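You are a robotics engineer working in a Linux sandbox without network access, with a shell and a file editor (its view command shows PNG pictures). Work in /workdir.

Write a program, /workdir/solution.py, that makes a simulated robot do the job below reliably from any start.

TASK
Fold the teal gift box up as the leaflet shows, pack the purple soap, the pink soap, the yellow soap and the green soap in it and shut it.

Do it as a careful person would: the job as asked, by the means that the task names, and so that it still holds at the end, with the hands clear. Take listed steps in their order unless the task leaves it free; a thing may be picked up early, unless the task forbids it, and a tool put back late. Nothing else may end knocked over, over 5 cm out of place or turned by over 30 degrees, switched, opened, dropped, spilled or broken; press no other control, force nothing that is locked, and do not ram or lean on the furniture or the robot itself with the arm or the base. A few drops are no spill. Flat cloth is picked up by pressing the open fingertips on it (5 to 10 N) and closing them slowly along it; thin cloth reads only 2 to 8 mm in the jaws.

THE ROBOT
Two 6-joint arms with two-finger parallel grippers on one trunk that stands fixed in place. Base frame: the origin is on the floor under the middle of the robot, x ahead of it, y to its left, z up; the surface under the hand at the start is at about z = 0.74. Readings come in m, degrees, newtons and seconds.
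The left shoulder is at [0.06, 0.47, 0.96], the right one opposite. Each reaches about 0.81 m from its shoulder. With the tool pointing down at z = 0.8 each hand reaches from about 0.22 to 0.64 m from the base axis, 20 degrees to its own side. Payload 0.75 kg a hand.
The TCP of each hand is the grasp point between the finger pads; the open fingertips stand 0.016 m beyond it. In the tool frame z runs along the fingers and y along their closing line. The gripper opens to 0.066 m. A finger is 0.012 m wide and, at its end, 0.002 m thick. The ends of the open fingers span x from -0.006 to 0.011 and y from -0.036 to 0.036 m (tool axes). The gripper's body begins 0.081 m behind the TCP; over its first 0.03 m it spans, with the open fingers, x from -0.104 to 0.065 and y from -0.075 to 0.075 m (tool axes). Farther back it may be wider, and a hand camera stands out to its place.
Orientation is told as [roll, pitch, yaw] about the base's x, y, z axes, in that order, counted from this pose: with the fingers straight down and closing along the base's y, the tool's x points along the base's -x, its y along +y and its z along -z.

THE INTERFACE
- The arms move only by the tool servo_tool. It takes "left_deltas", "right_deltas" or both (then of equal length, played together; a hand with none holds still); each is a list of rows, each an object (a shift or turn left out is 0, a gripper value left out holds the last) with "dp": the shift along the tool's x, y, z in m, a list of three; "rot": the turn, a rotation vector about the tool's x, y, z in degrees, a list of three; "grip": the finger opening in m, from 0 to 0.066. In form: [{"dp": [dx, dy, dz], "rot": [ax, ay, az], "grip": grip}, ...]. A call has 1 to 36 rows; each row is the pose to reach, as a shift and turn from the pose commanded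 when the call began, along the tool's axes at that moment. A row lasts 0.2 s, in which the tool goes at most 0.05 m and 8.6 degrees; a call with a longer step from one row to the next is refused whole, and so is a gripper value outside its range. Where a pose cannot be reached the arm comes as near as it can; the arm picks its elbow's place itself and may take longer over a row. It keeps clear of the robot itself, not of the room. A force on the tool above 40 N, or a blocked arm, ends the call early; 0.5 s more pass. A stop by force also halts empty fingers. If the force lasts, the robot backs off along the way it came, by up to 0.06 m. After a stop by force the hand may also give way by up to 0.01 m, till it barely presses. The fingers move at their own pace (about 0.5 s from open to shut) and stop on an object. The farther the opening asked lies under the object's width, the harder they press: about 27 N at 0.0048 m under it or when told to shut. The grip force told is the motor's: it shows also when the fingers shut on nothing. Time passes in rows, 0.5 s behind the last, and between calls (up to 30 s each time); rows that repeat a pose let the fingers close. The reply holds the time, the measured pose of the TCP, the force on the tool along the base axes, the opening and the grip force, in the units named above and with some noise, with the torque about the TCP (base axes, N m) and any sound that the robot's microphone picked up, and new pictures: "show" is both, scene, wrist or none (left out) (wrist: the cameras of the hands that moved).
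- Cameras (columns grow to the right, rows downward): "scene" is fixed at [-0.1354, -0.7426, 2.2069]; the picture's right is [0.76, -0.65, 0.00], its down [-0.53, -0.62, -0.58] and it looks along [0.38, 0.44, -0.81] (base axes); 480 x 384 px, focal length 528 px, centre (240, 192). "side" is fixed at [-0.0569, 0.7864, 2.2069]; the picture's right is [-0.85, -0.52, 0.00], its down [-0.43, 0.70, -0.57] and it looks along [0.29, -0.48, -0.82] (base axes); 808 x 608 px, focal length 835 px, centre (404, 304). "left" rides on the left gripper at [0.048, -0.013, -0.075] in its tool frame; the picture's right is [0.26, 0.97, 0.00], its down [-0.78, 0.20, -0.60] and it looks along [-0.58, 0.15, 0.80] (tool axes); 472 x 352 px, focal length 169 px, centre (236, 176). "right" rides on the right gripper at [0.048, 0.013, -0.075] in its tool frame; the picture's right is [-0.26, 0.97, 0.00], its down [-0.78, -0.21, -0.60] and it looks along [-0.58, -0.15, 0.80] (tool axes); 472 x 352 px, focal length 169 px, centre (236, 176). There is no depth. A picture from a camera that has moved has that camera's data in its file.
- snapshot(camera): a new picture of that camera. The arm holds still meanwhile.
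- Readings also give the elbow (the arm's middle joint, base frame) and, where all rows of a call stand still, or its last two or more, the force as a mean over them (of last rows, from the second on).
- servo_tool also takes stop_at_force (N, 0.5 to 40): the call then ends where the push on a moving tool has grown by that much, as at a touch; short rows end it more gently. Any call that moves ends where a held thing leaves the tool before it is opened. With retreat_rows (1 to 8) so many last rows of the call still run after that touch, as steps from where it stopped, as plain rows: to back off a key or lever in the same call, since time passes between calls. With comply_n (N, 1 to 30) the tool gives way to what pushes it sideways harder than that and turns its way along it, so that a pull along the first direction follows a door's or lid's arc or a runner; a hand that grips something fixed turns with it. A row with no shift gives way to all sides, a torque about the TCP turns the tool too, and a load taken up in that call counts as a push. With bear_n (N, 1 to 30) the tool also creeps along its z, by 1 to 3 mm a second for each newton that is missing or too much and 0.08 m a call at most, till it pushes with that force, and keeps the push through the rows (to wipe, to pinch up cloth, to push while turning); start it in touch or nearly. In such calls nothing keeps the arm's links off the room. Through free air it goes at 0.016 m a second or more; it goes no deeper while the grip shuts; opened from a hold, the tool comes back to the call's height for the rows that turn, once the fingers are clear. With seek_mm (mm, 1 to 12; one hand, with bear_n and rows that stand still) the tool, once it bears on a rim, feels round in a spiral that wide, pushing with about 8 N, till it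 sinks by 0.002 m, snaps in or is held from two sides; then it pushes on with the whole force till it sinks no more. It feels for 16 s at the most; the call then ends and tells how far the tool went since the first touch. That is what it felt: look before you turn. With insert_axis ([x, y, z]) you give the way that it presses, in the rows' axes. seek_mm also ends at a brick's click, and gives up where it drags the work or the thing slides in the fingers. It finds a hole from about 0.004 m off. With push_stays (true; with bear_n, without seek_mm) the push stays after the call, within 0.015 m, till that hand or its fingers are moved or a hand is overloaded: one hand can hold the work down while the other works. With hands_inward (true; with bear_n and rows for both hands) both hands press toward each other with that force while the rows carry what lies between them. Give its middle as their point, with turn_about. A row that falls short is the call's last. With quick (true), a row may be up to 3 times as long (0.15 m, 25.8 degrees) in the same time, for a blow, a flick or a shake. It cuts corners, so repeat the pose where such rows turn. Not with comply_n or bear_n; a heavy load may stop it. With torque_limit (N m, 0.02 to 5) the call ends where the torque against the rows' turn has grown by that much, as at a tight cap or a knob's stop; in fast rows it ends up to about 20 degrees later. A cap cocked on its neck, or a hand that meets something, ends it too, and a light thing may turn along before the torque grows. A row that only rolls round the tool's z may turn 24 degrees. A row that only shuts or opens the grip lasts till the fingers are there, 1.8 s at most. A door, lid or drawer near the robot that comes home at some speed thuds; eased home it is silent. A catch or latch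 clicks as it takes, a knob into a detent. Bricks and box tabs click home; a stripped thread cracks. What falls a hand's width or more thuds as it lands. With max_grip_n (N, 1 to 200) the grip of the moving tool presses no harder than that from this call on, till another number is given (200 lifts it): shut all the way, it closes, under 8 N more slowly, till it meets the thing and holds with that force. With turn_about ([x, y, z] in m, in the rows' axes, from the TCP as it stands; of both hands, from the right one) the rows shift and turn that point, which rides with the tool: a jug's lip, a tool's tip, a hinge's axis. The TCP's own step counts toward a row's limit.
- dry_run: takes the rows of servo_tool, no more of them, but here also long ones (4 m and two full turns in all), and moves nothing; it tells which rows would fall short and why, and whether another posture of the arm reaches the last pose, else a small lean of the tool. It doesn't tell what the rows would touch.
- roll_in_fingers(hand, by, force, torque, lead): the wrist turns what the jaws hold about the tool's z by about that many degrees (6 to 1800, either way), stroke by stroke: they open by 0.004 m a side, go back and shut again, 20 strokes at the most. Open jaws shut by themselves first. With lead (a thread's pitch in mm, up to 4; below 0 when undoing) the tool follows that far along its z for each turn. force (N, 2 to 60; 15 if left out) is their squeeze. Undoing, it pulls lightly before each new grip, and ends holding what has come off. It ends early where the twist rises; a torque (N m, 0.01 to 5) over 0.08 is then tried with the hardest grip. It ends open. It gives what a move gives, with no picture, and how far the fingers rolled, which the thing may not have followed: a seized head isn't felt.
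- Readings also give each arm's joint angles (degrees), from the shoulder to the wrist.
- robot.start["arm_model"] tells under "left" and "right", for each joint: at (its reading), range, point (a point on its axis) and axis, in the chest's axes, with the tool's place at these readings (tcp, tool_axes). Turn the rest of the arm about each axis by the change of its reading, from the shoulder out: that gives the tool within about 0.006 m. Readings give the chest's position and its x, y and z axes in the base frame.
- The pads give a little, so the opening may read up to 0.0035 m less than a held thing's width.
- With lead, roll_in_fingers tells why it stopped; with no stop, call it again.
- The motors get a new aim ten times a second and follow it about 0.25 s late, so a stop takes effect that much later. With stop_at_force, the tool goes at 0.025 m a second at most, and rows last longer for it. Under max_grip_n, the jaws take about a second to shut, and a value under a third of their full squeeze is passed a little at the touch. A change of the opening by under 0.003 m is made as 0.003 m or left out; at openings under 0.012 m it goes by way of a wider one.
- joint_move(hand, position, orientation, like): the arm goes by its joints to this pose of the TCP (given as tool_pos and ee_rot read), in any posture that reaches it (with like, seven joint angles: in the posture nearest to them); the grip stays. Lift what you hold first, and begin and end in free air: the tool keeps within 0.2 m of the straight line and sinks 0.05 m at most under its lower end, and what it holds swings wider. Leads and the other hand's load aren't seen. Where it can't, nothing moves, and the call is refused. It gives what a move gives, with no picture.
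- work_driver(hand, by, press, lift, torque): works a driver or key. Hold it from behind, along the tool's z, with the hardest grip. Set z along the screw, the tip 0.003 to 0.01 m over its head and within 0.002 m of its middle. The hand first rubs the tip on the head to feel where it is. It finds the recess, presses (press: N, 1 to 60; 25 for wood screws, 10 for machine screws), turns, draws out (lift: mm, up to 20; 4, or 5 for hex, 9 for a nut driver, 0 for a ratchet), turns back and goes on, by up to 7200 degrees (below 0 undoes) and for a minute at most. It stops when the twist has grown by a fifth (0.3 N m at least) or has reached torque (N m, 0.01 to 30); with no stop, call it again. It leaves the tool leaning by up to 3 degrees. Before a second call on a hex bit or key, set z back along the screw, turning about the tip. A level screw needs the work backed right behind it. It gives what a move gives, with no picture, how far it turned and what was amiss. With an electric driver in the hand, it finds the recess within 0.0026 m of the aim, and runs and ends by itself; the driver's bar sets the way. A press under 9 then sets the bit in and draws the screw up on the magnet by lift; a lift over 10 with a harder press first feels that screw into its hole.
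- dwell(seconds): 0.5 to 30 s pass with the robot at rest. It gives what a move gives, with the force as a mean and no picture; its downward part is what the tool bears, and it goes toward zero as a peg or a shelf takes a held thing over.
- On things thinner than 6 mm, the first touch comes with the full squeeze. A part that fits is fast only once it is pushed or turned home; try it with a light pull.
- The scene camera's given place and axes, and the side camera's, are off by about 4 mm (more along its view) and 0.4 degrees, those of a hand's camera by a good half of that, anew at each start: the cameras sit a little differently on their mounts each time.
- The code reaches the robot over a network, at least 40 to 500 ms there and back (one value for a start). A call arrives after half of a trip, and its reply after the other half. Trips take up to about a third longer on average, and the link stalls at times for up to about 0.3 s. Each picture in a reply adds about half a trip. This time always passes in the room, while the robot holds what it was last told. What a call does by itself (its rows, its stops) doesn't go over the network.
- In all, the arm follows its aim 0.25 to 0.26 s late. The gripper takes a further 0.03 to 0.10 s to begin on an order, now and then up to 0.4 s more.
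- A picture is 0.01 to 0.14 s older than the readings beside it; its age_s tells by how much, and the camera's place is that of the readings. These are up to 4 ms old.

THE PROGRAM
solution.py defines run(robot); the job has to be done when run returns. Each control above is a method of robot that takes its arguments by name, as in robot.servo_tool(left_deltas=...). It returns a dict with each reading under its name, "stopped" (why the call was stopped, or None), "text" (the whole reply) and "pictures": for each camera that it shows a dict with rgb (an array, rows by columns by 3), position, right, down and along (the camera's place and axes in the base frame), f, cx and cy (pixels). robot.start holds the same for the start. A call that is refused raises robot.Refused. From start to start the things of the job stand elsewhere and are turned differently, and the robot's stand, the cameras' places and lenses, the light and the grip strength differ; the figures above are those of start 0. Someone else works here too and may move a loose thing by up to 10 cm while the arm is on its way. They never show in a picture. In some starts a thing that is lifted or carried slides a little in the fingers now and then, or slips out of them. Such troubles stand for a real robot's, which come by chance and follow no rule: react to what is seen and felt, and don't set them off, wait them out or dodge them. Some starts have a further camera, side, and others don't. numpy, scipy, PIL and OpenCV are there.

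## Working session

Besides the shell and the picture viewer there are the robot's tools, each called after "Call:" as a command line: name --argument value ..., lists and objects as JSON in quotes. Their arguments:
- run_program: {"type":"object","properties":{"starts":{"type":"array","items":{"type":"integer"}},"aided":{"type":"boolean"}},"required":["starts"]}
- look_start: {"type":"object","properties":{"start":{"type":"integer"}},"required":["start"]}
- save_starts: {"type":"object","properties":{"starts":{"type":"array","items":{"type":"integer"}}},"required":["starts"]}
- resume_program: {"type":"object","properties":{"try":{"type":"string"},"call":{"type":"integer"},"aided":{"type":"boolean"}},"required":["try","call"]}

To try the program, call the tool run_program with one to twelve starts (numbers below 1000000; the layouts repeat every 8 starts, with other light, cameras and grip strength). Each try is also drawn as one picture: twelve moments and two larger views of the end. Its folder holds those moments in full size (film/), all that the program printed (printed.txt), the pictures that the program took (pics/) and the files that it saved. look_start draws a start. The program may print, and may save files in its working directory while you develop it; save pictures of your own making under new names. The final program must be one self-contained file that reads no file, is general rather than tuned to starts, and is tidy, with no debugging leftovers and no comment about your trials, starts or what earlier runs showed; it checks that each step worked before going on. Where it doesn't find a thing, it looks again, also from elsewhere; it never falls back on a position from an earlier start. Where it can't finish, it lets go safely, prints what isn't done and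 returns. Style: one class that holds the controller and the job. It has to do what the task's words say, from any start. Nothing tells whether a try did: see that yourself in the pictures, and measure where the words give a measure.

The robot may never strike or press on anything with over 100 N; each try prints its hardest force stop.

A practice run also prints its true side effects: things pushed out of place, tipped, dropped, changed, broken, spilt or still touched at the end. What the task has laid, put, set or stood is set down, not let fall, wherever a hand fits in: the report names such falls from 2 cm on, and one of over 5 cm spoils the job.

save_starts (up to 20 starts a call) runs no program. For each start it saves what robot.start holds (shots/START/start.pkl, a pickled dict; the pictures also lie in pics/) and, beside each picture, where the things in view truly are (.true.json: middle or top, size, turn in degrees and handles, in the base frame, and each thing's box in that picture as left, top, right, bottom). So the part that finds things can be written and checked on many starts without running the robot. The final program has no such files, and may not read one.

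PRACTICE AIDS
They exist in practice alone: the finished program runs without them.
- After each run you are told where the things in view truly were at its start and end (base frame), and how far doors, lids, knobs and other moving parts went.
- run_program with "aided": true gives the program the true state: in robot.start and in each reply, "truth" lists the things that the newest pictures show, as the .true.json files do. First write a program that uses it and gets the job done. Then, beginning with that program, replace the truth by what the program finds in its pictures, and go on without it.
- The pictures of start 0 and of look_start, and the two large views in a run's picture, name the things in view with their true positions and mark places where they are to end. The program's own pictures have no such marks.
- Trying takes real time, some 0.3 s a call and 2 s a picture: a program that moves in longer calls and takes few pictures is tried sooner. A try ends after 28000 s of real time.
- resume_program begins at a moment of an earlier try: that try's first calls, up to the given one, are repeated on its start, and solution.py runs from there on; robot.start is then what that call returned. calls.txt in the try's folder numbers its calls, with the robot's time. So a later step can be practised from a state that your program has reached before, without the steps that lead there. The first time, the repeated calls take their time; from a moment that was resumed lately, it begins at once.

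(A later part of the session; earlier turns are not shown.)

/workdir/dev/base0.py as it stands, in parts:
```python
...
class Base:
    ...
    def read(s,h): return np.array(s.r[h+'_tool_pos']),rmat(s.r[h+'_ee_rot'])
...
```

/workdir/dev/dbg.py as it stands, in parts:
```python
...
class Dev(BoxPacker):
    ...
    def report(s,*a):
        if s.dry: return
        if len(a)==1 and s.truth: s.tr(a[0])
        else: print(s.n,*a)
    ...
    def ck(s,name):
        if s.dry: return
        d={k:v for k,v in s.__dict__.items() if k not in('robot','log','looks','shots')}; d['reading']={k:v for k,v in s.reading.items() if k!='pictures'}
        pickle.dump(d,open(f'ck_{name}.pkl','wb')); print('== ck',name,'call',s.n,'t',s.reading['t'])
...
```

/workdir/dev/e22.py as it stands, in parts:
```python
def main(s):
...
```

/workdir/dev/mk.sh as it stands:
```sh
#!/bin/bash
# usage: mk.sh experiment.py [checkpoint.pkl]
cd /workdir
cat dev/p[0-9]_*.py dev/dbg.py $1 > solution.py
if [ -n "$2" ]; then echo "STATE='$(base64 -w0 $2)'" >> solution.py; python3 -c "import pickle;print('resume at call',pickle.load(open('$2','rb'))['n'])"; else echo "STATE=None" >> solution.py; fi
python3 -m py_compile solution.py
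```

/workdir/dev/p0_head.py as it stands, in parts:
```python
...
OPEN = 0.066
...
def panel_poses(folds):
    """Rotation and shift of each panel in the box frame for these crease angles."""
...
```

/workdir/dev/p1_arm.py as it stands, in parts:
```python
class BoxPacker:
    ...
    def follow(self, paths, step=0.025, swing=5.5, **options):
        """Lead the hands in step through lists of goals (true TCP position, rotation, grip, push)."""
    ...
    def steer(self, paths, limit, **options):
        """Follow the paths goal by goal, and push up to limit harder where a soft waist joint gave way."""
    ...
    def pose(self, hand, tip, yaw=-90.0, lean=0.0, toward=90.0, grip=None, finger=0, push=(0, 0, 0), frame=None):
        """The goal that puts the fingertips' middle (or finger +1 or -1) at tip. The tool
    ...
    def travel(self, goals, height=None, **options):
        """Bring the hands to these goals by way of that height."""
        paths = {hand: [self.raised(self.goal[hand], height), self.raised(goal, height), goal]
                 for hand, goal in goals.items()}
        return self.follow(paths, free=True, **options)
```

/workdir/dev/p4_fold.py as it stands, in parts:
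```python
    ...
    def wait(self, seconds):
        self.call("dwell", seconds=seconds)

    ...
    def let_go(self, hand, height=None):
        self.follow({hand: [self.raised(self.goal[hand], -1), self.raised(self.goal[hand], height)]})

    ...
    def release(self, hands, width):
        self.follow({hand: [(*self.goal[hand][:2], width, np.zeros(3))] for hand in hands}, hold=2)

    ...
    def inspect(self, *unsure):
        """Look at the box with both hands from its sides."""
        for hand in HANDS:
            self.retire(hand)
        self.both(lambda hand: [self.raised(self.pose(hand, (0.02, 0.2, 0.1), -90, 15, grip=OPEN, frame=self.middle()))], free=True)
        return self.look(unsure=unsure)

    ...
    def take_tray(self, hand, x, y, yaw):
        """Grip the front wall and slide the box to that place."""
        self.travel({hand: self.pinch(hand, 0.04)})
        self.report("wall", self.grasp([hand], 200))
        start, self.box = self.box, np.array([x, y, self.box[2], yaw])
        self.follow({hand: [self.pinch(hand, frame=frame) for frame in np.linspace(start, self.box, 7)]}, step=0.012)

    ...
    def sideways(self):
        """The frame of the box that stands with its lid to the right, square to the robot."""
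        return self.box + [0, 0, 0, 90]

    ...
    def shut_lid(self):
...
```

```bash
cd /workdir && cat dev/p4_fold.py dev/dbg.py dev/e22.py
```

```text
    # ---- folding ----

    def wait(self, seconds):
        self.call("dwell", seconds=seconds)

    def hold_down(self, hand, spot, force=10.0, yaw=-90, lean=25, height=None, frame=None):
        """Pin the card to the table with the fingertips."""
        def at(z, push=0):
            return self.pose(hand, (*spot, z), yaw, lean, grip=0.05, push=(0, 0, -push), frame=frame)
        self.travel({hand: at(0.02)}, height)
        self.follow({hand: [at(0.004), at(0.004, force)]})

    def let_go(self, hand, height=None):
        self.follow({hand: [self.raised(self.goal[hand], -1), self.raised(self.goal[hand], height)]})

    def retire(self, hand, height=None):
        """Lift the hand and take it out of the other one's way."""
        lifted = self.raised(self.goal[hand], height)
        outward = SIGN[hand] * Y
        aside = lifted[0] + max(0.19 - (lifted[0] - self.middle()[:3]) @ outward, 0) * outward
        self.follow({hand: [self.raised(self.goal[hand], -1), lifted, (aside, *lifted[1:])]}, free=True)

    def shift_box(self, target, along, touch):
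        """Take the box between the outer fingers of both hands and slide it to the target."""
        def at(y, z, push=(0, 0, 0)):
            return {hand: self.pose(hand, (along, y, z), 0, 25, grip=0.05, finger=1, push=push) for hand in HANDS}

        def run(*steps, **options):
            self.follow({hand: [step[hand] for step in steps] for hand in HANDS}, **options)
        self.travel(at(touch + 0.012, 0.02))
        run(at(touch + 0.01, 0), at(touch + 0.01, 0, (0, 0, -1.5)), at(touch, 0, (0, 0, -1.5)), at(touch, 0, (0, -3, -1)), step=0.01)
        self.box = np.array([*target, self.box[2], 0.0])
        run(at(touch, 0, (0, -3, -1)), step=0.015)
        run(at(touch, 0), at(touch + 0.012, 0.005), at(touch + 0.012, 0.05))

    def scoop(self, hand, x, y, z, toward=90, push=(0, 0, 0), frame=None):
        """The goal that puts the lower finger of the open, leaning hand there, pad up."""
        return self.pose(hand, (x, y, z), toward - 90, 45, toward, OPEN, 1, push, frame)

    def flap_arc(self, hand, x, crease, radius, angles, force=0.0, frame=None):
        """Goals that lead the lower fingertip round a crease along x, behind the flap."""
        goals = []
        for angle in angles:
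            sin, cos = np.sin(np.radians(angle)), np.cos(np.radians(angle))
            push = force * np.array([0, -sin, cos])
            goals.append(self.scoop(hand, x, crease + radius * cos + 0.003 * sin,
                                    max(0.002, CARD / 2 + radius * sin - 0.003 * cos), 90, push, frame))
        return goals

    def start_side(self, hand):
        """Bend a side up a little by its front ear, which hangs over the table's edge."""
        x = -0.072
        self.travel({hand: self.scoop(hand, x, 0.167, 0.01, 65)})
        self.hold_down(OTHER[hand], (-0.02, 0.0))
        self.follow({hand: [self.scoop(hand, x, 0.165, -0.01, 65), self.scoop(hand, x, 0.139, -0.01, 65),
                            self.scoop(hand, x, 0.137, 0.008, 65), self.scoop(hand, x, 0.131, 0.022, 65)]}, step=0.01)
        self.wait(2)
        self.report("side started")
        self.follow({hand: [self.scoop(hand, x, 0.14, 0.004, 65), self.scoop(hand, x, 0.17, 0.002, 65)]}, step=0.01)
        self.retire(OTHER[hand])
        self.retire(hand)

    def fold_side(self, hand):
        self.travel({hand: self.scoop(hand, 0, 0.167, 0.015)})
        self.hold_down(OTHER[hand], (0, 0))
        self.follow({hand: [self.scoop(hand, 0, 0.163, 0.002)] + self.flap_arc(hand, 0, 0.1114, 0.03, range(0, 131, 10), force=2.5)}, step=0.01)
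        self.wait(10)
        self.report("side over")
        self.follow({hand: self.flap_arc(hand, 0, 0.1114, 0.03, range(130, 49, -10)) + [self.scoop(hand, 0, 0.155, 0.03)]}, step=0.01)
        self.report("side rest")

    def both(self, goals, **options):
        """Lead both hands, as mirror images, through the goals that a function gives for a hand."""
        return self.follow({hand: goals(hand) for hand in HANDS}, **options)

    def grasp(self, hands, force):
        """Shut the fingers with that force; gives the widths of what they hold."""
        self.follow({hand: [(*self.goal[hand][:2], 0.0, self.goal[hand][3])] for hand in hands}, hold=5, max_grip_n=force)
        return np.array([self.reading[hand + "_gripper_width"] for hand in hands])

    def release(self, hands, width):
        self.follow({hand: [(*self.goal[hand][:2], width, np.zeros(3))] for hand in hands}, hold=2)

    def fold_ears(self, front):
        """Take one hand's front ear and the other's back ear by their faces and swing them in."""
        def at(hand, angle, side=85, grip=None):
            end = -1 if hand == front else 1
            name = "left front ear" if end < 0 else "left back ear"
            rotation, shift = panel_poses({"left side": side, name: angle})[name]
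            tip = rotation @ [end * 0.0937, 0.1284, CARD / 2] + shift
            lean = np.interp(angle, [50, 90, 130, 145], [0, 18, 18, 12])
            return self.pose(hand, tip, (end - 1) * 90 - end * angle, lean, 90 + end * (90 - angle), grip)
        self.travel({hand: at(hand, 0, 72, 0.042) for hand in HANDS})
        self.both(lambda hand: [at(hand, 3, 80, 0.02)])
        self.report("widths", self.grasp(HANDS, 200))
        self.both(lambda hand: [at(hand, angle) for angle in range(15, 146, 10)], step=0.01)
        self.wait(8)
        self.report("ear over")
        self.both(lambda hand: [at(hand, angle, 80) for angle in range(135, 84, -10)], step=0.01)
        self.release(HANDS, 0.016)
        self.report("ear rest")

    def raise_front(self, hand):
        """Lift the front wall, which hangs over the table's edge, from its side."""
        def at(angle, y):
            sin, cos = np.sin(np.radians(angle)), np.cos(np.radians(angle))
            return self.scoop(hand, -0.0592 - 0.058 * cos - 0.009 * sin, y, 0.058 * sin - 0.014 * cos, 55 + 0.35 * angle)
        self.travel({hand: self.scoop(hand, -0.117, 0.13, 0.01, 55)})
        self.hold_down(OTHER[hand], (0.025, 0.0), 15, yaw=90, lean=30)
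        self.follow({hand: [at(0, 0.128), at(0, 0.094)] + [at(angle, 0.094) for angle in range(10, 91, 10)]}, step=0.01)
        self.wait(5)
        self.report("front up")
        self.follow({hand: [at(angle, 0.094) for angle in range(80, 29, -10)] + [at(30, 0.135)]}, step=0.01)
        self.report("front rest")

    def hold_side(self, hand):
        """Grip a side wall at its foot, stand it upright and pin the box down."""
        def at(y, z, lean, toward, grip, push=0):
            return self.pose(hand, (0.025, y, z), 0, lean, toward, grip, push=(0, 0, -push))
        self.travel({hand: at(0.116, 0.008, 9, 0, 0.042)}, 0.08)
        self.follow({hand: [at(0.112, 0.007, 10, 8, 0.012)]})
        self.report("side width", self.grasp([hand], 200))
        self.follow({hand: [at(0.112, 0.004, 10, 8, 0, 15)]})

    def roll_front(self, hand):
        """Push the inner wall over with the far finger and squeeze it against the front wall."""
        def at(x, z, grip, back, ahead=0.0, down=0.0):
            return self.pose(hand, (x, 0.045, z), -90, np.hypot(back, 18), np.degrees(np.arctan2(18, -back)), grip, 1,
                             (ahead, 0, -down))
        self.travel({hand: at(-0.145, 0.045, 0, 0)}, 0.09)
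        self.follow({hand: [at(*goal) for goal in (
            (-0.11, 0.055, 0, 8, 0.5), (-0.064, 0.074, 0.03, 12, 0.8), (-0.044, 0.072, 0.06, 15, 1.8, 0.5),
            (-0.031, 0.062, 0.06, 22, 1.2, 1.5), (-0.024, 0.052, 0.042, 28, 1.5, 3))]}, step=0.004, swing=3)
        for goal in ((-0.021, 0.043, 0.043, 22, 2, 5), (-0.023, 0.031, 0.038, 12, 1.5, 7), (-0.031, 0.02, 0.029, 6, 1, 9),
                     (-0.04, 0.014, 0.02, 2, 1, 9), (-0.047, 0.012, 0.013, 0, 1, 8)):
            self.follow({hand: [at(*goal)]}, step=0.003, swing=3)
            self.report("roll")
        self.report("width", self.grasp([hand], 200))
        self.report("squeezed")

    def press_top(self, hand):
        def at(z, down=0):
            return self.pose(hand, (-0.0515, 0.07, z), 0, 27, 48, grip=0, push=(0, 0, -down))
        self.follow({hand: [(*self.goal[hand][:3], np.zeros(3))]})
        self.release([hand], 0.03)
        self.travel({hand: at(0.058)})
        self.follow({hand: [at(0.042, 20)]}, step=0.003, hold=3)
        self.wait(8)
        self.release([OTHER[hand]], 0.02)
        self.wait(4)

    def tipped(self, goal, angle):
        """The goal turned with the box as that tips about its front bottom edge."""
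        axes, origin = self.box_frame()
        pivot, rotation = origin - 0.0607 * axes[:, 0], turn(axes[:, 1], -angle)
        return pivot + rotation @ (goal[0] - pivot), rotation @ goal[1], *goal[2:]

    def middle(self):
        """A frame square to the robot under the middle of the box with its open lid."""
        return np.r_[self.box[:3] + 0.07 * np.sin(np.radians(self.box[3])) * Y, 0.0]

    def inspect(self, *unsure):
        """Look at the box with both hands from its sides."""
        for hand in HANDS:
            self.retire(hand)
        self.both(lambda hand: [self.raised(self.pose(hand, (0.02, 0.2, 0.1), -90, 15, grip=OPEN, frame=self.middle()))], free=True)
        return self.look(unsure=unsure)

    def pinch(self, hand, grip=None, down=0, frame=None):
        """The goal that has the front wall between the fingers."""
        return self.pose(hand, (-0.056, 0.045, 0.014), -90, 18, grip=grip, push=(0, 0, -down), frame=frame)

    def take_tray(self, hand, x, y, yaw):
        """Grip the front wall and slide the box to that place."""
        self.travel({hand: self.pinch(hand, 0.04)})
        self.report("wall", self.grasp([hand], 200))
        start, self.box = self.box, np.array([x, y, self.box[2], yaw])
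        self.follow({hand: [self.pinch(hand, frame=frame) for frame in np.linspace(start, self.box, 7)]}, step=0.012)

    def get_under(self, hand, outside, inside):
        """Tip the tray with the other hand, which holds it, so that a finger can slide under the lid."""
        other = OTHER[hand]
        self.follow({other: [self.tipped(self.pinch(other), 10)]}, swing=3)
        self.report("tipped")
        self.travel({hand: outside}, 0.1)
        self.follow({hand: [inside]})
        self.follow({other: [self.pinch(other, down=3)]}, swing=3)

    def fold_flap(self, hand, name, angle):
        """Bend a flap of the lid over to that angle, from which it springs back."""
        other = OTHER[hand]
        if name == "tuck":
            self.take_tray(other, 0.38, SIGN[other] * 0.085, SIGN[hand] * 90)
            frame, along, crease, spot = self.box - [0, 0, 0, SIGN[hand] * 90], -0.04, 0.2087, (0.04, -0.145)
        else:
            self.take_tray(other, 0.345, SIGN[other] * 0.05, 0)
            frame, along, crease, spot = self.box, 0.162, 0.107, (0.14, 0.0)

        def arc(angles, force=0.0):
            return self.flap_arc(hand, along, crease, 0.024, angles, force, frame)
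        self.get_under(hand, self.scoop(hand, along, crease + 0.05, 0.003, frame=frame), arc([1])[0])
        self.release([other], 0.035)
        self.hold_down(other, spot, 15, height=0.09, frame=frame)
        self.report("held")
        self.follow({hand: arc(np.linspace(10, angle - 30, 10), 2.5)}, step=0.01)
        self.steer({hand: arc(angle - np.array([25, 12, 4, 0]), 2.5)}, 3, step=0.01)
        self.wait(10)
        self.report("flap over")
        self.follow({hand: arc(angle * np.linspace(1, 0.5, 7)) + [self.scoop(hand, along, crease + 0.025, 0.05, frame=frame)]}, step=0.01)
        self.let_go(other)
        self.folds[name] = 0.595 * angle
        self.report("flap rest")

    def sideways(self):
        """The frame of the box that stands with its lid to the right, square to the robot."""
        return self.box + [0, 0, 0, 90]

    def raise_back(self):
        """Lift the lid by its end till the back wall stands against the ears."""
        def arc(angles):
            return self.flap_arc("right", -0.035, 0.0592, 0.128, angles, 0.8, self.sideways())
        self.take_tray("left", 0.38, 0.085, -90)
        self.get_under("right", *(self.scoop("right", -0.035, y, 0.008, frame=self.sideways()) for y in (0.222, 0.187)))
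        self.release(["left"], 0.035)
        self.hold_down("left", (0.04, 0.015), 12, lean=25, frame=self.sideways())
        self.follow({"right": arc(range(10, 101, 10))}, step=0.012)
        self.wait(10)
        self.report("back up")
        self.follow({"right": arc(range(90, 39, -10)) + [self.scoop("right", -0.035, 0.21, 0.1, frame=self.sideways())]}, step=0.012)
        self.folds["back"] = 53
        self.report("back rest")

    def shut_lid(self):
        def push(back, lid, force=1.0, away=0.0):
            rotation, shift = panel_poses({"back": back, "lid": lid})["lid"]
            x, _, z = rotation @ [np.interp(lid, [10, 45], [0.195, 0.183]), 0, -0.004] + shift
            normal = rotation[:, 2]
            return self.pose("right", (0, x + away, z), -90, 50 - lid / 9, grip=0,
                             push=(0, force * normal[0], force * normal[2]), frame=self.sideways())

        def guide(gap, grip=0.015):
            return self.pose("left", (0, 0.061 + 0.5 * gap, 0.032 + 0.87 * gap), 0, 30, 90, grip, 1, frame=self.sideways())
        self.take_tray("left", 0.36, 0.03, -90)
        self.release(["left"], 0.035)
        self.travel({"left": self.pose("left", (0, 0.071, 0.034), 0, 30, 90, 0.04, 1, frame=self.sideways())})
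        self.follow({"left": [guide(0, 0.03), guide(0)]}, step=0.006)
        rest = self.folds["back"]
        self.travel({"right": push(rest - 5, 0, 0, 0.04)})
        self.follow({"right": [push(rest, 0), push(65, 8), push(88, 10)]}, step=0.008)
        goals = [push(*goal) for goal in ((90, 20), (90, 30), (90, 40), (88, 50), (86, 57, 2), (86, 62, 3), (86, 67, 3), (86, 72, 3), (86, 77, 3), (86, 83, 3))]
        self.folds.update(back=90, lid=70)
        self.steer({"right": goals, "left": [guide(0)] * len(goals)}, 3, step=0.008)
        self.follow({"left": [guide(0.02), self.pose("left", (0, 0.13, 0.07), 0, 30, 90, 0.015, 1, frame=self.sideways())]})
        for goal in ((90, 85, 2), (90, 91, 4)):
            self.follow({"right": [push(*goal)]}, step=0.008)
            self.report("press")
        self.let_go("right", 0.08)
        self.folds.update(back=90, lid=90)
        self.report("shut")

    def pack_soap(self, hand, soap, slot):
        def at(frame, z, grip=None):
            return self.pose(hand, (0, 0, z), 0, lean, 180, grip, frame=frame)
        lean = 15
        self.travel({hand: at(soap, 0.03, 0.06)})
        self.follow({hand: [at(soap, 0.007)]}, step=0.01)
        self.report("soap", self.grasp([hand], 15))
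        axes, origin = self.box_frame()
        wide, beside, place = (np.r_[origin + axes @ [0.004, SIGN[hand] * y, CARD], self.box[3]] for y in (0.21, 0.15, slot))
        self.follow({hand: [at(soap, 0.03), at(wide, 0.03), at(beside, 0.03), at(beside, 0.055), at(place, 0.055)]}, step=0.015)
        self.follow({hand: [at(place, 0.007)]}, step=0.006, hold=2)
        self.release([hand], 0.043)
        self.let_go(hand)
        self.report("packed")

import pickle, base64, traceback, time
np.set_printoptions(precision=4,suppress=True,linewidth=220)
SHORT={'left side':'left side','right side':'right side','front wall':'front','wall top':'top','inner wall':'inner','back wall':'back','lid':'lid','lid flap':'tuck','left lid wing':'left wing','right lid wing':'right wing'}
class Dev(BoxPacker):
    def boot(s,state=None):
        s.log=[]; s.looks=[]; s.shots=[]; s.n=0; s.truth={}
        if state:
            d=pickle.loads(base64.b64decode(state)); s.__dict__.update(d)
            s.reading=dict(s.reading,**{k:v for k,v in s.robot.start.items()})
            if 'calibrated' not in d: s.calibrated=dict(s.offset)
            if not hasattr(s,'looks'): s.looks=[]
            if 'goal' not in d:
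                s.goal={}; [s.rebase(h) for h in HANDS]
        s.note(s.robot.start)
    def note(s,r):
        for t in r.get('truth',[]):
            n=t['name'].replace('teal gift box ',''); s.truth[SHORT.get(n,n)]=dict(t,n=s.n)
    def call(s,control,**a):
        r=super().call(control,**a); s.n+=1; s.note(r)
        s.log.append(dict(n=s.n,r={k:v for k,v in r.items() if k!='pictures'},aim=dict(s.aim),heading=dict(s.heading),box=s.box.copy(),folds=dict(s.folds)))
        for l in r['text'].split('\n'):
            if any(w in l for w in('reach','sound','clear','click','short','hear','stopped')): print('  >',s.n,l[:160])
        return r
    def report(s,*a):
        if s.dry: return
        if len(a)==1 and s.truth: s.tr(a[0])
        else: print(s.n,*a)
    def play(s,tracks,**k):
        st={h:(s.aim[h]+s.offset[h],s.grip[h]) for h in HANDS}; worst={}
        for i in range(0,len(next(iter(tracks.values()))),1):
            for h,t in tracks.items(): st[h]=(t[i][0]+s.offset[h],t[i][1])
            if s.dry:
                for n,v in clearances(s,st,tracks if k.get('free') and i>2 else ()).items(): worst[n]=min(worst.get(n,1),v)
        bad={n:round(v*1000) for n,v in worst.items() if v<(.015 if 'j6' in n or 'table' in n else .012)}
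        bad,s.lastbad={n:v for n,v in bad.items() if v<s.lastbad.get(n,99)-1},bad
        if bad: print('  !! call',s.n+1,traceback.extract_stack()[-3].name,traceback.extract_stack()[-4].name,bad)
        return super().play(tracks,**k)
    dry=False; shown={}; lastbad={}
    def soap(s,n):
        t=s.truth[n+' soap']; return np.r_[np.array(t['centre'][:2])+s.tdelta[:2],s.box[2],(t['yaw']+180)%180-90]
    def ck(s,name):
        if s.dry: return
        d={k:v for k,v in s.__dict__.items() if k not in('robot','log','looks','shots')}; d['reading']={k:v for k,v in s.reading.items() if k!='pictures'}
        pickle.dump(d,open(f'ck_{name}.pkl','wb')); print('== ck',name,'call',s.n,'t',s.reading['t'])
    def tr(s,tag=''):
        if s.dry: return
        b=s.truth.get('teal gift box'); 
        f=' '.join('%s=%.0f'%(''.join(w[0] for w in n.split()) if ' ' in n else n,t['now']) for n,t in sorted(s.truth.items()) if 'now' in t and t['n']==s.n and abs(t['now']-s.shown.get(n,0))>1.5)
        s.shown={**s.shown,**{n:t['now'] for n,t in s.truth.items() if 'now' in t and t['n']==s.n and abs(t['now']-s.shown.get(n,0))>1.5}}
        print(s.n,tag,'|',f,'|',(b['centre'],b['yaw']+90,b['tilt']) if b and b['n']==s.n else '','| err L',s.err('left'),'R',s.err('right'),'Ft %.1f %.1f'%(s.ft('left'),s.ft('right')))
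    def shot(s,c,reply=None):
        r=super().shot(c,reply); s.shots.append(dict(r,n=s.n,truth=dict(s.truth),box=s.box.copy(),folds=dict(s.folds),offset=dict(s.offset))); return r
    def look(s,hands=HANDS,unsure=()):
        if s.dry: return 300,np.zeros(4+len(unsure))
        b=s.box.copy(); t0=time.process_time(); r=super().look(hands,unsure); t0=time.process_time()-t0
        e=''
        if s.truth:
            if not hasattr(s,'tdelta'): s.tdelta=s.box-s.tbox()
            e=(s.box-s.tbox()-s.tdelta)*[1000,1000,1000,1]; e='err %s'%e[[0,1,3]].round(1)
        print(s.n,'look',''.join(h[0] for h in hands),'n',r[0],'moved',((s.box-b)*[1000,1000,1000,1])[[0,1,3]].round(1),e,' '.join('%s=%.0f~%.0f(%s)'%(n,s.folds[n],sd,s.truth.get(n,{}).get('now')) for n,sd in zip(unsure,r[1][4:])),'%.1fs'%t0)
        return r
    def ft(s,h):
        q=s.read_joints(h); c=s.solve_joints(h,*s.command[h],q)[0]; at,tool,P,A=s.links(h,q)
        m=np.cross(A[0],at+tool@TIP-P[0]); return (c-q)[0]*STIFFNESS[0]/np.linalg.norm(m)*np.sign(m[0])
    def tbox(s):
        A=[[0,0,0]];B=[s.truth['teal gift box']['centre']]
        T=panel_poses({n:t['now'] for n,t in s.truth.items() if 'now' in t})
        mid={'front ear':.1327,'back ear':.1327}
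        for n,t in s.truth.items():
            if n in PANELS and t['n']==s.truth['teal gift box']['n'] and n in('left side','right side','front','back'):
                A.append([*PANELS[n][1],0]);B.append(t['pivot'])
        A=np.array(A)[:,:2];B=np.array(B)[:,:2];a=A-A.mean(0);b=B-B.mean(0)
        yaw=np.degrees(np.arctan2((a[:,0]*b[:,1]-a[:,1]*b[:,0]).sum(),(a*b).sum())) if len(A)>2 else s.truth['teal gift box']['yaw']+90
        return np.r_[B.mean(0)-turn(Z,yaw)[:2,:2]@A.mean(0),.74,yaw]
    def sync(s):
        if s.dry: return
        if not hasattr(s,'tdelta'): s.tdelta=s.box-s.tbox()
        s.box=s.tbox()+s.tdelta
    def err(s,h):
        return np.round(1000*(s.true_pose(h)[0]-s.goal[h][0])).astype(int)
def run(robot):
    if STATE:
        s=Dev.__new__(Dev); s.robot=robot
    else: s=Dev(robot)
    s.boot(STATE); s.dry='clearances' in globals()
    if s.dry: robot.s=s
    try: main(s)
    except Exception: print(traceback.format_exc()[-900:])
    if not s.dry: pickle.dump(dict(shots=s.shots,calibrated=s.calibrated,tdelta=getattr(s,'tdelta',None),log=s.log,offset=s.offset,mount=s.mount,chain=s.chain,lag_data=s.lag_data),open('log.pkl','wb'))
def main(s):
    s.fold_flap('right','right wing',152); s.inspect('right wing')
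    s.fold_flap('left','left wing',152); s.inspect('left wing','right wing'); s.ck('wings')
    s.fold_flap('right','tuck',126); s.inspect('tuck'); s.ck('flaps')
    s.raise_back(); s.inspect('back','lid'); s.ck('back')
    s.take_tray('left',.35,0,0); s.release(['left'],.035); s.inspect('back'); s.ck('ready')
    for n,y in (('purple',.073),('pink',.0245),('yellow',.073),('green',.0245)):
        f=s.soap(n); h='left' if f[1]>0 else 'right'; s.pack_soap(h,f,y); s.retire(h)
    s.inspect('back'); s.ck('packed')
    s.shut_lid(); s.ck('shut')
    for t in (2,5,15,30,30):
        s.wait(t)
        if not s.dry: print(t,[s.truth[n]['now'] for n in('back','lid','tuck','left wing','right wing','top')])
    s.inspect('lid')
```

```bash
cd /workdir && cat runs/053_start5/printed.txt | cut -c1-260 | tail -90; ls runs/053_start5
```

```text
134 wall [0.0085]
136 tipped |  | ([0.348, 0.056, 0.752], 0.0, 10) | err L [0 0 1] R [2 1 8] Ft -0.2 0.0
142 held | inner=89 rw=19 | ([0.349, 0.055, 0.742], -1.0, 0) | err L [ 1 -1  1] R [ 2 -1  1] Ft 0.3 -0.1
144 steer | rw=122 | ([0.349, 0.055, 0.742], -1.0, 0) | err L [ 1 -1  1] R [2 1 4] Ft 0.2 -1.4
145 steer | rw=132 | ([0.349, 0.055, 0.742], -1.0, 0) | err L [ 1 -1  1] R [1 0 5] Ft 0.2 -1.1
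146 steer | rw=137 | ([0.349, 0.055, 0.742], -1.0, 0) | err L [ 1 -1  1] R [1 0 6] Ft 0.2 -0.9
147 steer | rw=143 | ([0.349, 0.055, 0.742], -1.0, 0) | err L [ 1 -1  1] R [1 1 5] Ft 0.2 -0.6
148 flap over | rw=145 | ([0.349, 0.055, 0.742], -1.0, 0) | err L [ 1 -1  1] R [1 2 4] Ft 0.2 -0.5
150 flap rest | rw=86 top=90 | ([0.349, 0.055, 0.742], -1.0, 0) | err L [ 0  1 -4] R [-1 -2  0] Ft 0.1 0.1
155 look lr n 516 moved [-1.1 -0.5 -1.3] err [-0.2  0.1 -0.1] right wing=90~3(86.1) 0.4s
157 wall [0.0085]
159 tipped |  | ([0.35, -0.047, 0.752], 0.0, 10) | err L [-1  0  1] R [ 2 -2  1] Ft -0.4 -0.3
165 held | inner=90 lw=15 | ([0.351, -0.046, 0.742], 1.0, 0) | err L [-1 -1 -1] R [ 3 -1  0] Ft 0.0 0.1
167 steer | lw=110 | ([0.351, -0.047, 0.742], 1.0, 0) | err L [2 3 0] R [ 2 -2  0] Ft -2.0 0.0
168 steer | lw=128 | ([0.351, -0.047, 0.742], 1.0, 0) | err L [1 1 0] R [ 2 -2  0] Ft -1.8 0.0
169 steer | lw=137 | ([0.351, -0.047, 0.742], 1.0, 0) | err L [0 0 1] R [ 2 -2  0] Ft -1.7 0.0
170 steer | lw=141 | ([0.351, -0.047, 0.742], 1.0, 0) | err L [1 0 1] R [ 2 -2  0] Ft -1.6 0.0
171 flap over | lw=144 | ([0.351, -0.047, 0.742], 1.0, 0) | err L [ 0 -1  0] R [ 2 -2  0] Ft -1.5 0.0
173 flap rest | lw=86 top=88 | ([0.351, -0.046, 0.742], 1.0, 0) | err L [-2  1 -3] R [ 2 -2 -1] Ft 0.1 -0.1
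178 look lr n 486 moved [ 1.9 -1.7  0.9] err [ 0.3  0.2 -0.1] left wing=89~3(85.7) right wing=92~3(86.1) 0.3s
== ck wings call 178 t 580.6
180 wall [0.0081]
182 tipped |  | ([0.384, 0.092, 0.751], -89.0, 10) | err L [ 0 -1  0] R [-2 -1  4] Ft 0.1 -0.1
188 held | lid=3 tuck=11 | ([0.386, 0.09, 0.742], -89.0, 0) | err L [ 1 -2  2] R [4 0 3] Ft -0.0 -0.1
190 steer | lid=0 tuck=73 | ([0.388, 0.092, 0.742], -90.0, 0) | err L [1 0 0] R [ 1 -5 -4] Ft -0.1 -2.1
191 steer | tuck=92 | ([0.388, 0.092, 0.742], -90.0, 0) | err L [1 0 0] R [ 1 -4 -2] Ft -0.1 -2.5
192 steer | tuck=106 | ([0.388, 0.092, 0.742], -90.0, 0) | err L [1 0 0] R [ 0 -1  0] Ft -0.1 -2.3
193 steer | tuck=111 | ([0.388, 0.093, 0.742], -90.0, 0) | err L [1 0 0] R [0 0 2] Ft -0.1 -2.2
194 flap over | tuck=116 | ([0.388, 0.093, 0.742], -90.0, 0) | err L [1 0 0] R [-1  2  1] Ft -0.1 -1.6
196 flap rest | tuck=68 | ([0.388, 0.091, 0.742], -90.0, 0) | err L [ 0  0 -2] R [-1  0  2] Ft -0.1 0.4
201 look lr n 500 moved [ 6.8  1.3 -0. ] err [3.2 0.5 0.1] tuck=55~1(68.2) 0.3s
== ck flaps call 201 t 651.2
203 wall [0.0081]
205 tipped | inner=94 | ([0.381, 0.091, 0.751], -90.0, 10) | err L [-2 -1 -1] R [2 1 4] Ft 0.4 0.1
213 back up | back=86 lbe=89 lid=2 top=86 tuck=66 | ([0.395, 0.102, 0.741], 265.0, 0) | err L [8 8 1] R [ 12 -11  -3] Ft -2.1 -2.1
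214 back rest | back=45 lbe=86 | ([0.395, 0.102, 0.741], 265.0, 0) | err L [8 7 1] R [-1  1  2] Ft -1.9 0.2
219 look lr n 479 moved [12.8  6.8 -4. ] err [ 3.6 -2.5  0.7] back=46~1(44.6) lid=-4~2(0.8) 0.4s
== ck back call 219 t 715.9
221 wall [0.0081]
228 look lr n 512 moved [ 5.1 -1.3 -0.8] err [ 7.8 -0.2  0.1] back=45~0(43.0) 0.4s
== ck ready call 228 t 740.4
231 soap [0.0352]
235 packed | back=43 inner=95 lid=0 top=84 | ([0.351, 0.009, 0.741], -1.0, 0) | err L [ 1 -1  0] R [-1 -2  3] Ft -0.1 -0.2
239 soap [0.0355]
243 packed |  | ([0.351, 0.009, 0.741], -1.0, 0) | err L [ 2 -1 -1] R [-1 -1  5] Ft -0.0 -0.1
247 soap [0.0352]
251 packed |  | ([0.349, -0.003, 0.741], -1.0, 0) | err L [-1  0  2] R [ 0 -1  0] Ft 0.1 0.1
255 soap [0.0352]
259 packed |  | ([0.349, -0.002, 0.741], -1.0, 0) | err L [0 1 4] R [ 0  0 -1] Ft 0.0 0.4
265 look lr n 492 moved [-3.2 -6.8 -0.1] err [ 7.6 -0.3  0.1] back=44~0(42.6) 0.3s
== ck packed call 265 t 858.0
267 wall [0.0081]
275 steer | back=91 lid=16 | ([0.365, 0.037, 0.742], -88.0, 1) | err L [2 2 0] R [ 4 -2 -1] Ft -0.5 -1.1
276 steer | lid=28 | ([0.365, 0.037, 0.742], -88.0, 0) | err L [1 2 0] R [ 1  0 -1] Ft -0.9 -1.1
277 steer | lid=38 | ([0.365, 0.036, 0.741], -88.0, 0) | err L [1 2 0] R [1 1 1] Ft -1.3 -1.0
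278 steer | lid=46 rbe=90 | ([0.364, 0.036, 0.741], -88.0, 0) | err L [-2  1 -1] R [-1  2  1] Ft -1.1 -0.5
279 steer | lid=49 | ([0.364, 0.036, 0.741], -88.0, 0) | err L [-2  2 -1] R [0 1 3] Ft -1.1 -0.5
280 steer | tuck=65 | ([0.368, 0.039, 0.741], -88.0, 0) | err L [ 2  5 -1] R [3 0 8] Ft -2.1 -0.9
281 steer |  | ([0.371, 0.042, 0.741], -88.0, 0) | err L [ 4  7 -1] R [ 6 -1 14] Ft -3.7 -1.3
  > 282 stopped in row 2 (right hand): the force on the tool passed its limit at 40 N (the readings are from after the stop); the commanded pose is now the measured one
  ~~~~~~~~~~^^^^^^^^^^^^^^^^^^^^^^^^^^^^^^^^^^^^^^^^^^^^^^^^^^^^^^^^^^^^^^^^^^
  File "solution.py", line 378, in steer
    self.follow({hand: [(*goal[:3], goal[3] + extra[hand])] for hand, goal in zip(paths, goals)}, **options)
    ~~~~~~~~~~~^^^^^^^^^^^^^^^^^^^^^^^^^^^^^^^^^^^^^^^^^^^^^^^^^^^^^^^^^^^^^^^^^^^^^^^^^^^^^^^^^^^^^^^^^^^^^
  File "solution.py", line 372, in follow
    return self.play(tracks, **options)
           ~~~~~~~~~^^^^^^^^^^^^^^^^^^^
  File "solution.py", line 1011, in play
    return super().play(tracks,**k)
           ~~~~~~~~~~~~^^^^^^^^^^^^
  File "solution.py", line 313, in play
    raise Trouble("the arm was stopped: " + str(reply["stopped"] or "out of reach"))
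<run_path>.Trouble: the arm was stopped: stopped in row 2 (right hand): the force on the tool passed its limit at 40 N (the readings are from after the stop); the commanded pose is now the measured one

calls.txt
ck_back.pkl
ck_flaps.pkl
ck_packed.pkl
ck_ready.pkl
ck_wings.pkl
film
film.png
log.pkl
pics
printed.txt
solution.py
```

```bash
cd /workdir && ls start0/pics runs/053_start5/pics runs/053_start5/film dev; cat dev/sec.py; cat dev/dry.py | head -80
```

```text
dev:
base0.py
calan.py
calfit.py
dbg.py
dry.py
e1.py
e10.py
e11.py
e12.py
e13.py
e13a.py
e14.py
e15.py
e16.py
e17.py
e18.py
e19.py
e2.py
e20.py
e21.py
e22.py
e3.py
e4.py
e5.py
e6.py
e7.py
e8.py
e8a.py
e9.py
fing.py
fingba.py
geo.py
kin.py
lagv.py
mk.sh
model.py
old_p2_cal.txt
p0_head.py
p1_arm.py
p2_cal.py
p3_job.py
p4_fold.py
q.py
sec.py
stiff.py
stiff2.py
stiff3.py
topv.py
v.py

runs/053_start5/film:
00_431s.png
01_456s.png
02_507s.png
03_536s.png
04_564s.png
05_595s.png
06_670s.png
07_708s.png
08_748s.png
09_789s.png
10_880s.png
11_906s.png

runs/053_start5/pics:
182_right.json
182_right.png
207_left.json
207_left.png
208_right.json
208_right.png
232_left.json
232_left.png
233_right.json
233_right.png
257_left.json
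257_left.png
258_right.json
258_right.png
277_left.json
277_left.png
278_right.json
278_right.png
286_left.json
286_left.png
287_right.json
287_right.png
326_left.json
326_left.png
327_right.json
327_right.png

start0/pics:
000_left.json
000_left.png
000_right.json
000_right.png
000_scene.json
000_scene.png
000_side.json
000_side.png
# side section (box x-z plane) of card and hands at logged calls: sec.py run n1,n2,.. [y0 y1]
import sys,glob,pickle
src=''.join(open(f).read() for f in sorted(glob.glob('/workdir/dev/p[0-9]_*.py')))+open('/workdir/dev/dbg.py').read(); exec(src); exec(open('/workdir/dev/geo.py').read())
from PIL import Image,ImageDraw
def load(run):
    d=pickle.load(open(glob.glob('/workdir/runs/%s*/log.pkl'%run)[0],'rb')); s=Dev.__new__(Dev); s.__dict__.update(d); s.truth={}; s.n=0; return s
def at(s,n):
    s.truth={}
    for l in s.log:
        if l['n']>n: break
        s.n=l['n']; s.note(l['r']); last=l
        if 'left_tool_pos' in l['r']: s.reading=l['r']
    s.folds={**last['folds'],**{k:t['now'] for k,t in s.truth.items() if 'now' in t and k in PANELS}}
    for k,t in s.truth.items():
        if 'now' in t and k not in PANELS: pass
    s.box=s.tbox()+(s.tdelta if s.tdelta is not None else 0)
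if __name__=='__main__':
    s=load(sys.argv[1]); ns=[int(a) for a in sys.argv[2].split(',')]; ax=int(sys.argv[3]) if len(sys.argv)>3 else 0
    c0=float(sys.argv[4]) if len(sys.argv)>4 else 0; K=2400
    W=Image.new('RGB',(500*min(3,len(ns)),420*((len(ns)+2)//3)),'white'); D=ImageDraw.Draw(W)
    for i,n in enumerate(ns):
        at(s,n); A,o=s.box_frame(); ox,oy=500*(i%3)+250,420*(i//3)+400
        def px(P): return [(ox+(p[ax]-c0)*K,oy-p[2]*K) for p in P]
        for h,col in zip(HANDS,('red','blue')):
            F,B,_=hand_pts(s,h,s.read_joints(h)+s.offset[h],s.reading[h+'_gripper_width'])
            for x,y in px((np.vstack([F,B])-o)@A):
                if abs(x-ox)<248 and oy-400<y: D.point((x,y),col)
        for k,(R,t) in panel_poses(s.folds).items():
            P=np.c_[np.array(PANELS[k][3]),np.full(len(PANELS[k][3]),CARD/2)]@R.T+t; q=[(min(max(x,ox-249),ox+249),max(y,oy-400)) for x,y in px(P)]; D.line(q+q[:1],'teal',1)
        D.text((ox-240,oy-395),str(n),'black')
    W.save('/tmp/v.png')
# runs solution.py against a perfect kinematic robot, with the collision model
import sys; src=open('/workdir/solution.py').read(); exec(src); exec(open('/workdir/dev/geo.py').read())
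class R:
    dry=True; start={}; t=0
    def reply(r):
        s=r.s; d=dict(s.reading,stopped=None,text='',truth=[],pictures={c:dict(rgb=np.zeros((4,4,3)),f=1,cx=0,cy=0,position=X,right=X,down=Y,along=Z) for c in('left','right','side','scene')})
        for h in HANDS:
            p,Rm=s.links(h,s.aim[h])[:2]; d[h+'_tool_pos']=p; d[h+'_ee_rot']=Rotation.from_matrix(Rm@DOWN.T).as_euler('xyz',degrees=True)
            d[h+'_joint angles']=np.insert(s.aim[h],2,0); d[h+'_gripper_width']=s.grip[h]
        return d
    def servo_tool(r,**k):
        for n,rows in k.items():
            if n.endswith('deltas'):
                r.t+=.2*len(rows)/sum(x.endswith('deltas') for x in k)
                P=np.array([[0,0,0]]+[w['dp'] for w in rows]); Q=Rotation.from_rotvec([[0,0,0]]+[w['rot'] for w in rows],degrees=True)
                a=np.linalg.norm(np.diff(P,axis=0),axis=1).max(); b=np.degrees((Q[:-1].inv()*Q[1:]).magnitude()).max()
                if a>.05 or b>8.6: print('  !! row too long',r.s.n+1,a,b)
        r.t+=1; return r.reply()
    def dwell(r,seconds): r.t+=seconds; return r.reply()
    def snapshot(r,camera): return r.reply()
Dev.learn_lag=lambda s,h:None
r=R(); run(r); print('dry: calls',r.s.n,'time',round(r.t))
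```

View /workdir/runs/053_start5/film.png

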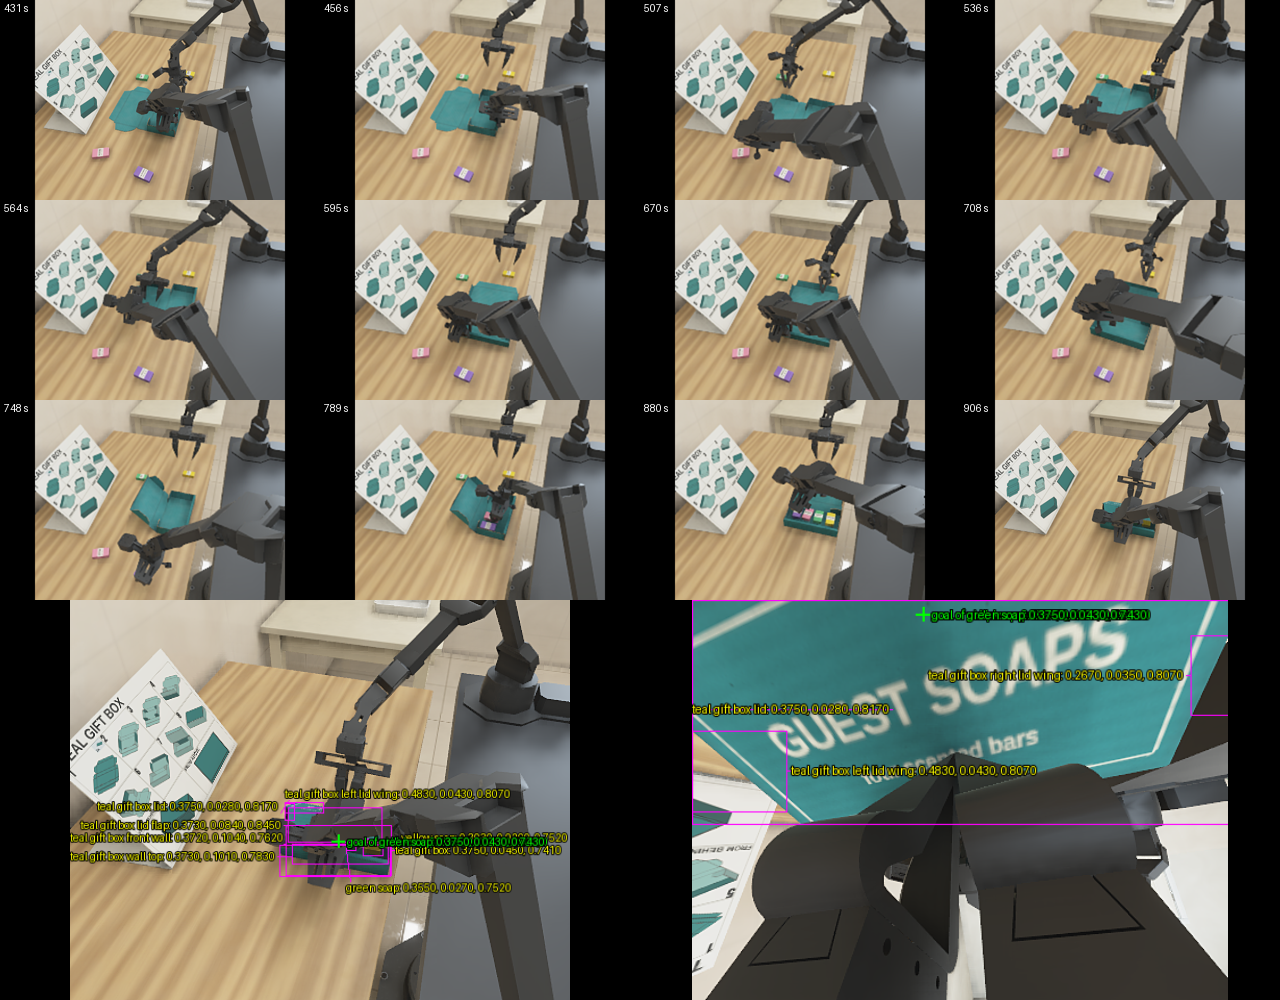

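```bash
cd /workdir && python3 - <<'EOF'
import re
p='dev/p4_fold.py'; s=open(p).read()
a=s.index("    def shut_lid(self):"); b=s.index("    def pack_soap")
new='''    def shut_lid(self):
        """The right hand brings the lid down and backs the box while the left one pushes the tuck in."""
        def on_lid(back, lid, reach, lean, away=0.0):
            rotation, shift = panel_poses({"back": back, "lid": lid})["lid"]
            x, _, z = rotation @ [0.1003 + reach, 0, -0.003] + shift
            force = rotation[:, 2] * 0.1 / reach
            return self.pose("right", (0, x + away, z), 0, lean, 90, OPEN, -1, (0, force[0], force[2]), self.sideways())

        def on_back(lean, ahead, down):
            return self.pose("right", (0, 0.0625, 0.03), 0, lean, 90, OPEN, 1, (0, -ahead, -down), self.sideways())

        def on_tuck(y, z, lean=20, ahead=0.0):
            return self.pose("left", (0, y, z), 0, lean, 90, 0, 0, (0, -ahead, 0), self.sideways())
        self.take_tray("left", 0.36, 0.03, -90)
        self.release(["left"], 0.035)
        self.travel({"left": on_tuck(0.072, 0.02, 35)})
        self.follow({"left": [on_tuck(0.064, 0.02, 35)]})
        rest = self.folds["back"]
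        self.travel({"right": on_lid(rest - 5, 0, 0.095, 50, 0.04)})
        self.follow({"right": [on_lid(rest, 0, 0.095, 50), on_lid(65, 8, 0.095, 50), on_lid(88, 10, 0.09, 50)]}, step=0.008)
        goals = [on_lid(90, 25, 0.075, 48), on_lid(90, 40, 0.062, 45), on_lid(90, 53, 0.056, 42), on_back(38, 0, 2)]
        self.folds.update(back=90, lid=63)
        self.steer({"right": goals, "left": [on_tuck(0.064, 0.02, 35)] * len(goals)}, 3, step=0.008)
        self.follow({"left": [on_tuck(0.072, 0.025, 35), on_tuck(0.072, 0.052)]}, step=0.01)
        self.report("ready")
        stages = ((0.06, 38, 1, 2), (0.052, 38, 3, 2), (0.045, 38, 4, 2), (0.04, 38, 4, 2),
                  (0.041, 32, 4, 3), (0.044, 26, 4, 4), (0.047, 21, 4, 4))
        self.steer({"left": [on_tuck(y, 0.052, 20, ahead) for y, _, ahead, _ in stages],
                    "right": [on_back(lean, 0.7 * ahead, down) for _, lean, ahead, down in stages]}, 3, step=0.008)
        self.follow({"left": [on_tuck(0.065, 0.055), on_tuck(0.11, 0.07, 30)], "right": [on_back(21, 0, 3)]})
        self.report("left out")
        for lean, down in ((16, 5), (12, 7)):
            self.follow({"right": [on_back(lean, 0, down)]}, step=0.008)
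            self.report("press")
        self.let_go("right", 0.08)
        self.folds.update(back=90, lid=90)
        self.report("shut")

'''
open(p,'w').write(s[:a]+new+s[b:])
open('dev/e23.py','w').write('''def main(s):
    s.shut_lid(); s.ck('shut')
    for t in (2,5,15,30,30):
        s.wait(t)
        if not s.dry: print(t,[s.truth[n]['now'] for n in('back','lid','tuck','left wing','right wing','top')])
    s.inspect('lid')
''')
EOF
dev/mk.sh dev/e23.py runs/053_start5/ck_packed.pkl && python3 dev/dry.py
```

```text
resume at call 265
  !! call 274 shut_lid main {'right body/tuck': 12}
  !! call 286 steer shut_lid {'hands': 10}
dry: calls 298 time 157
```

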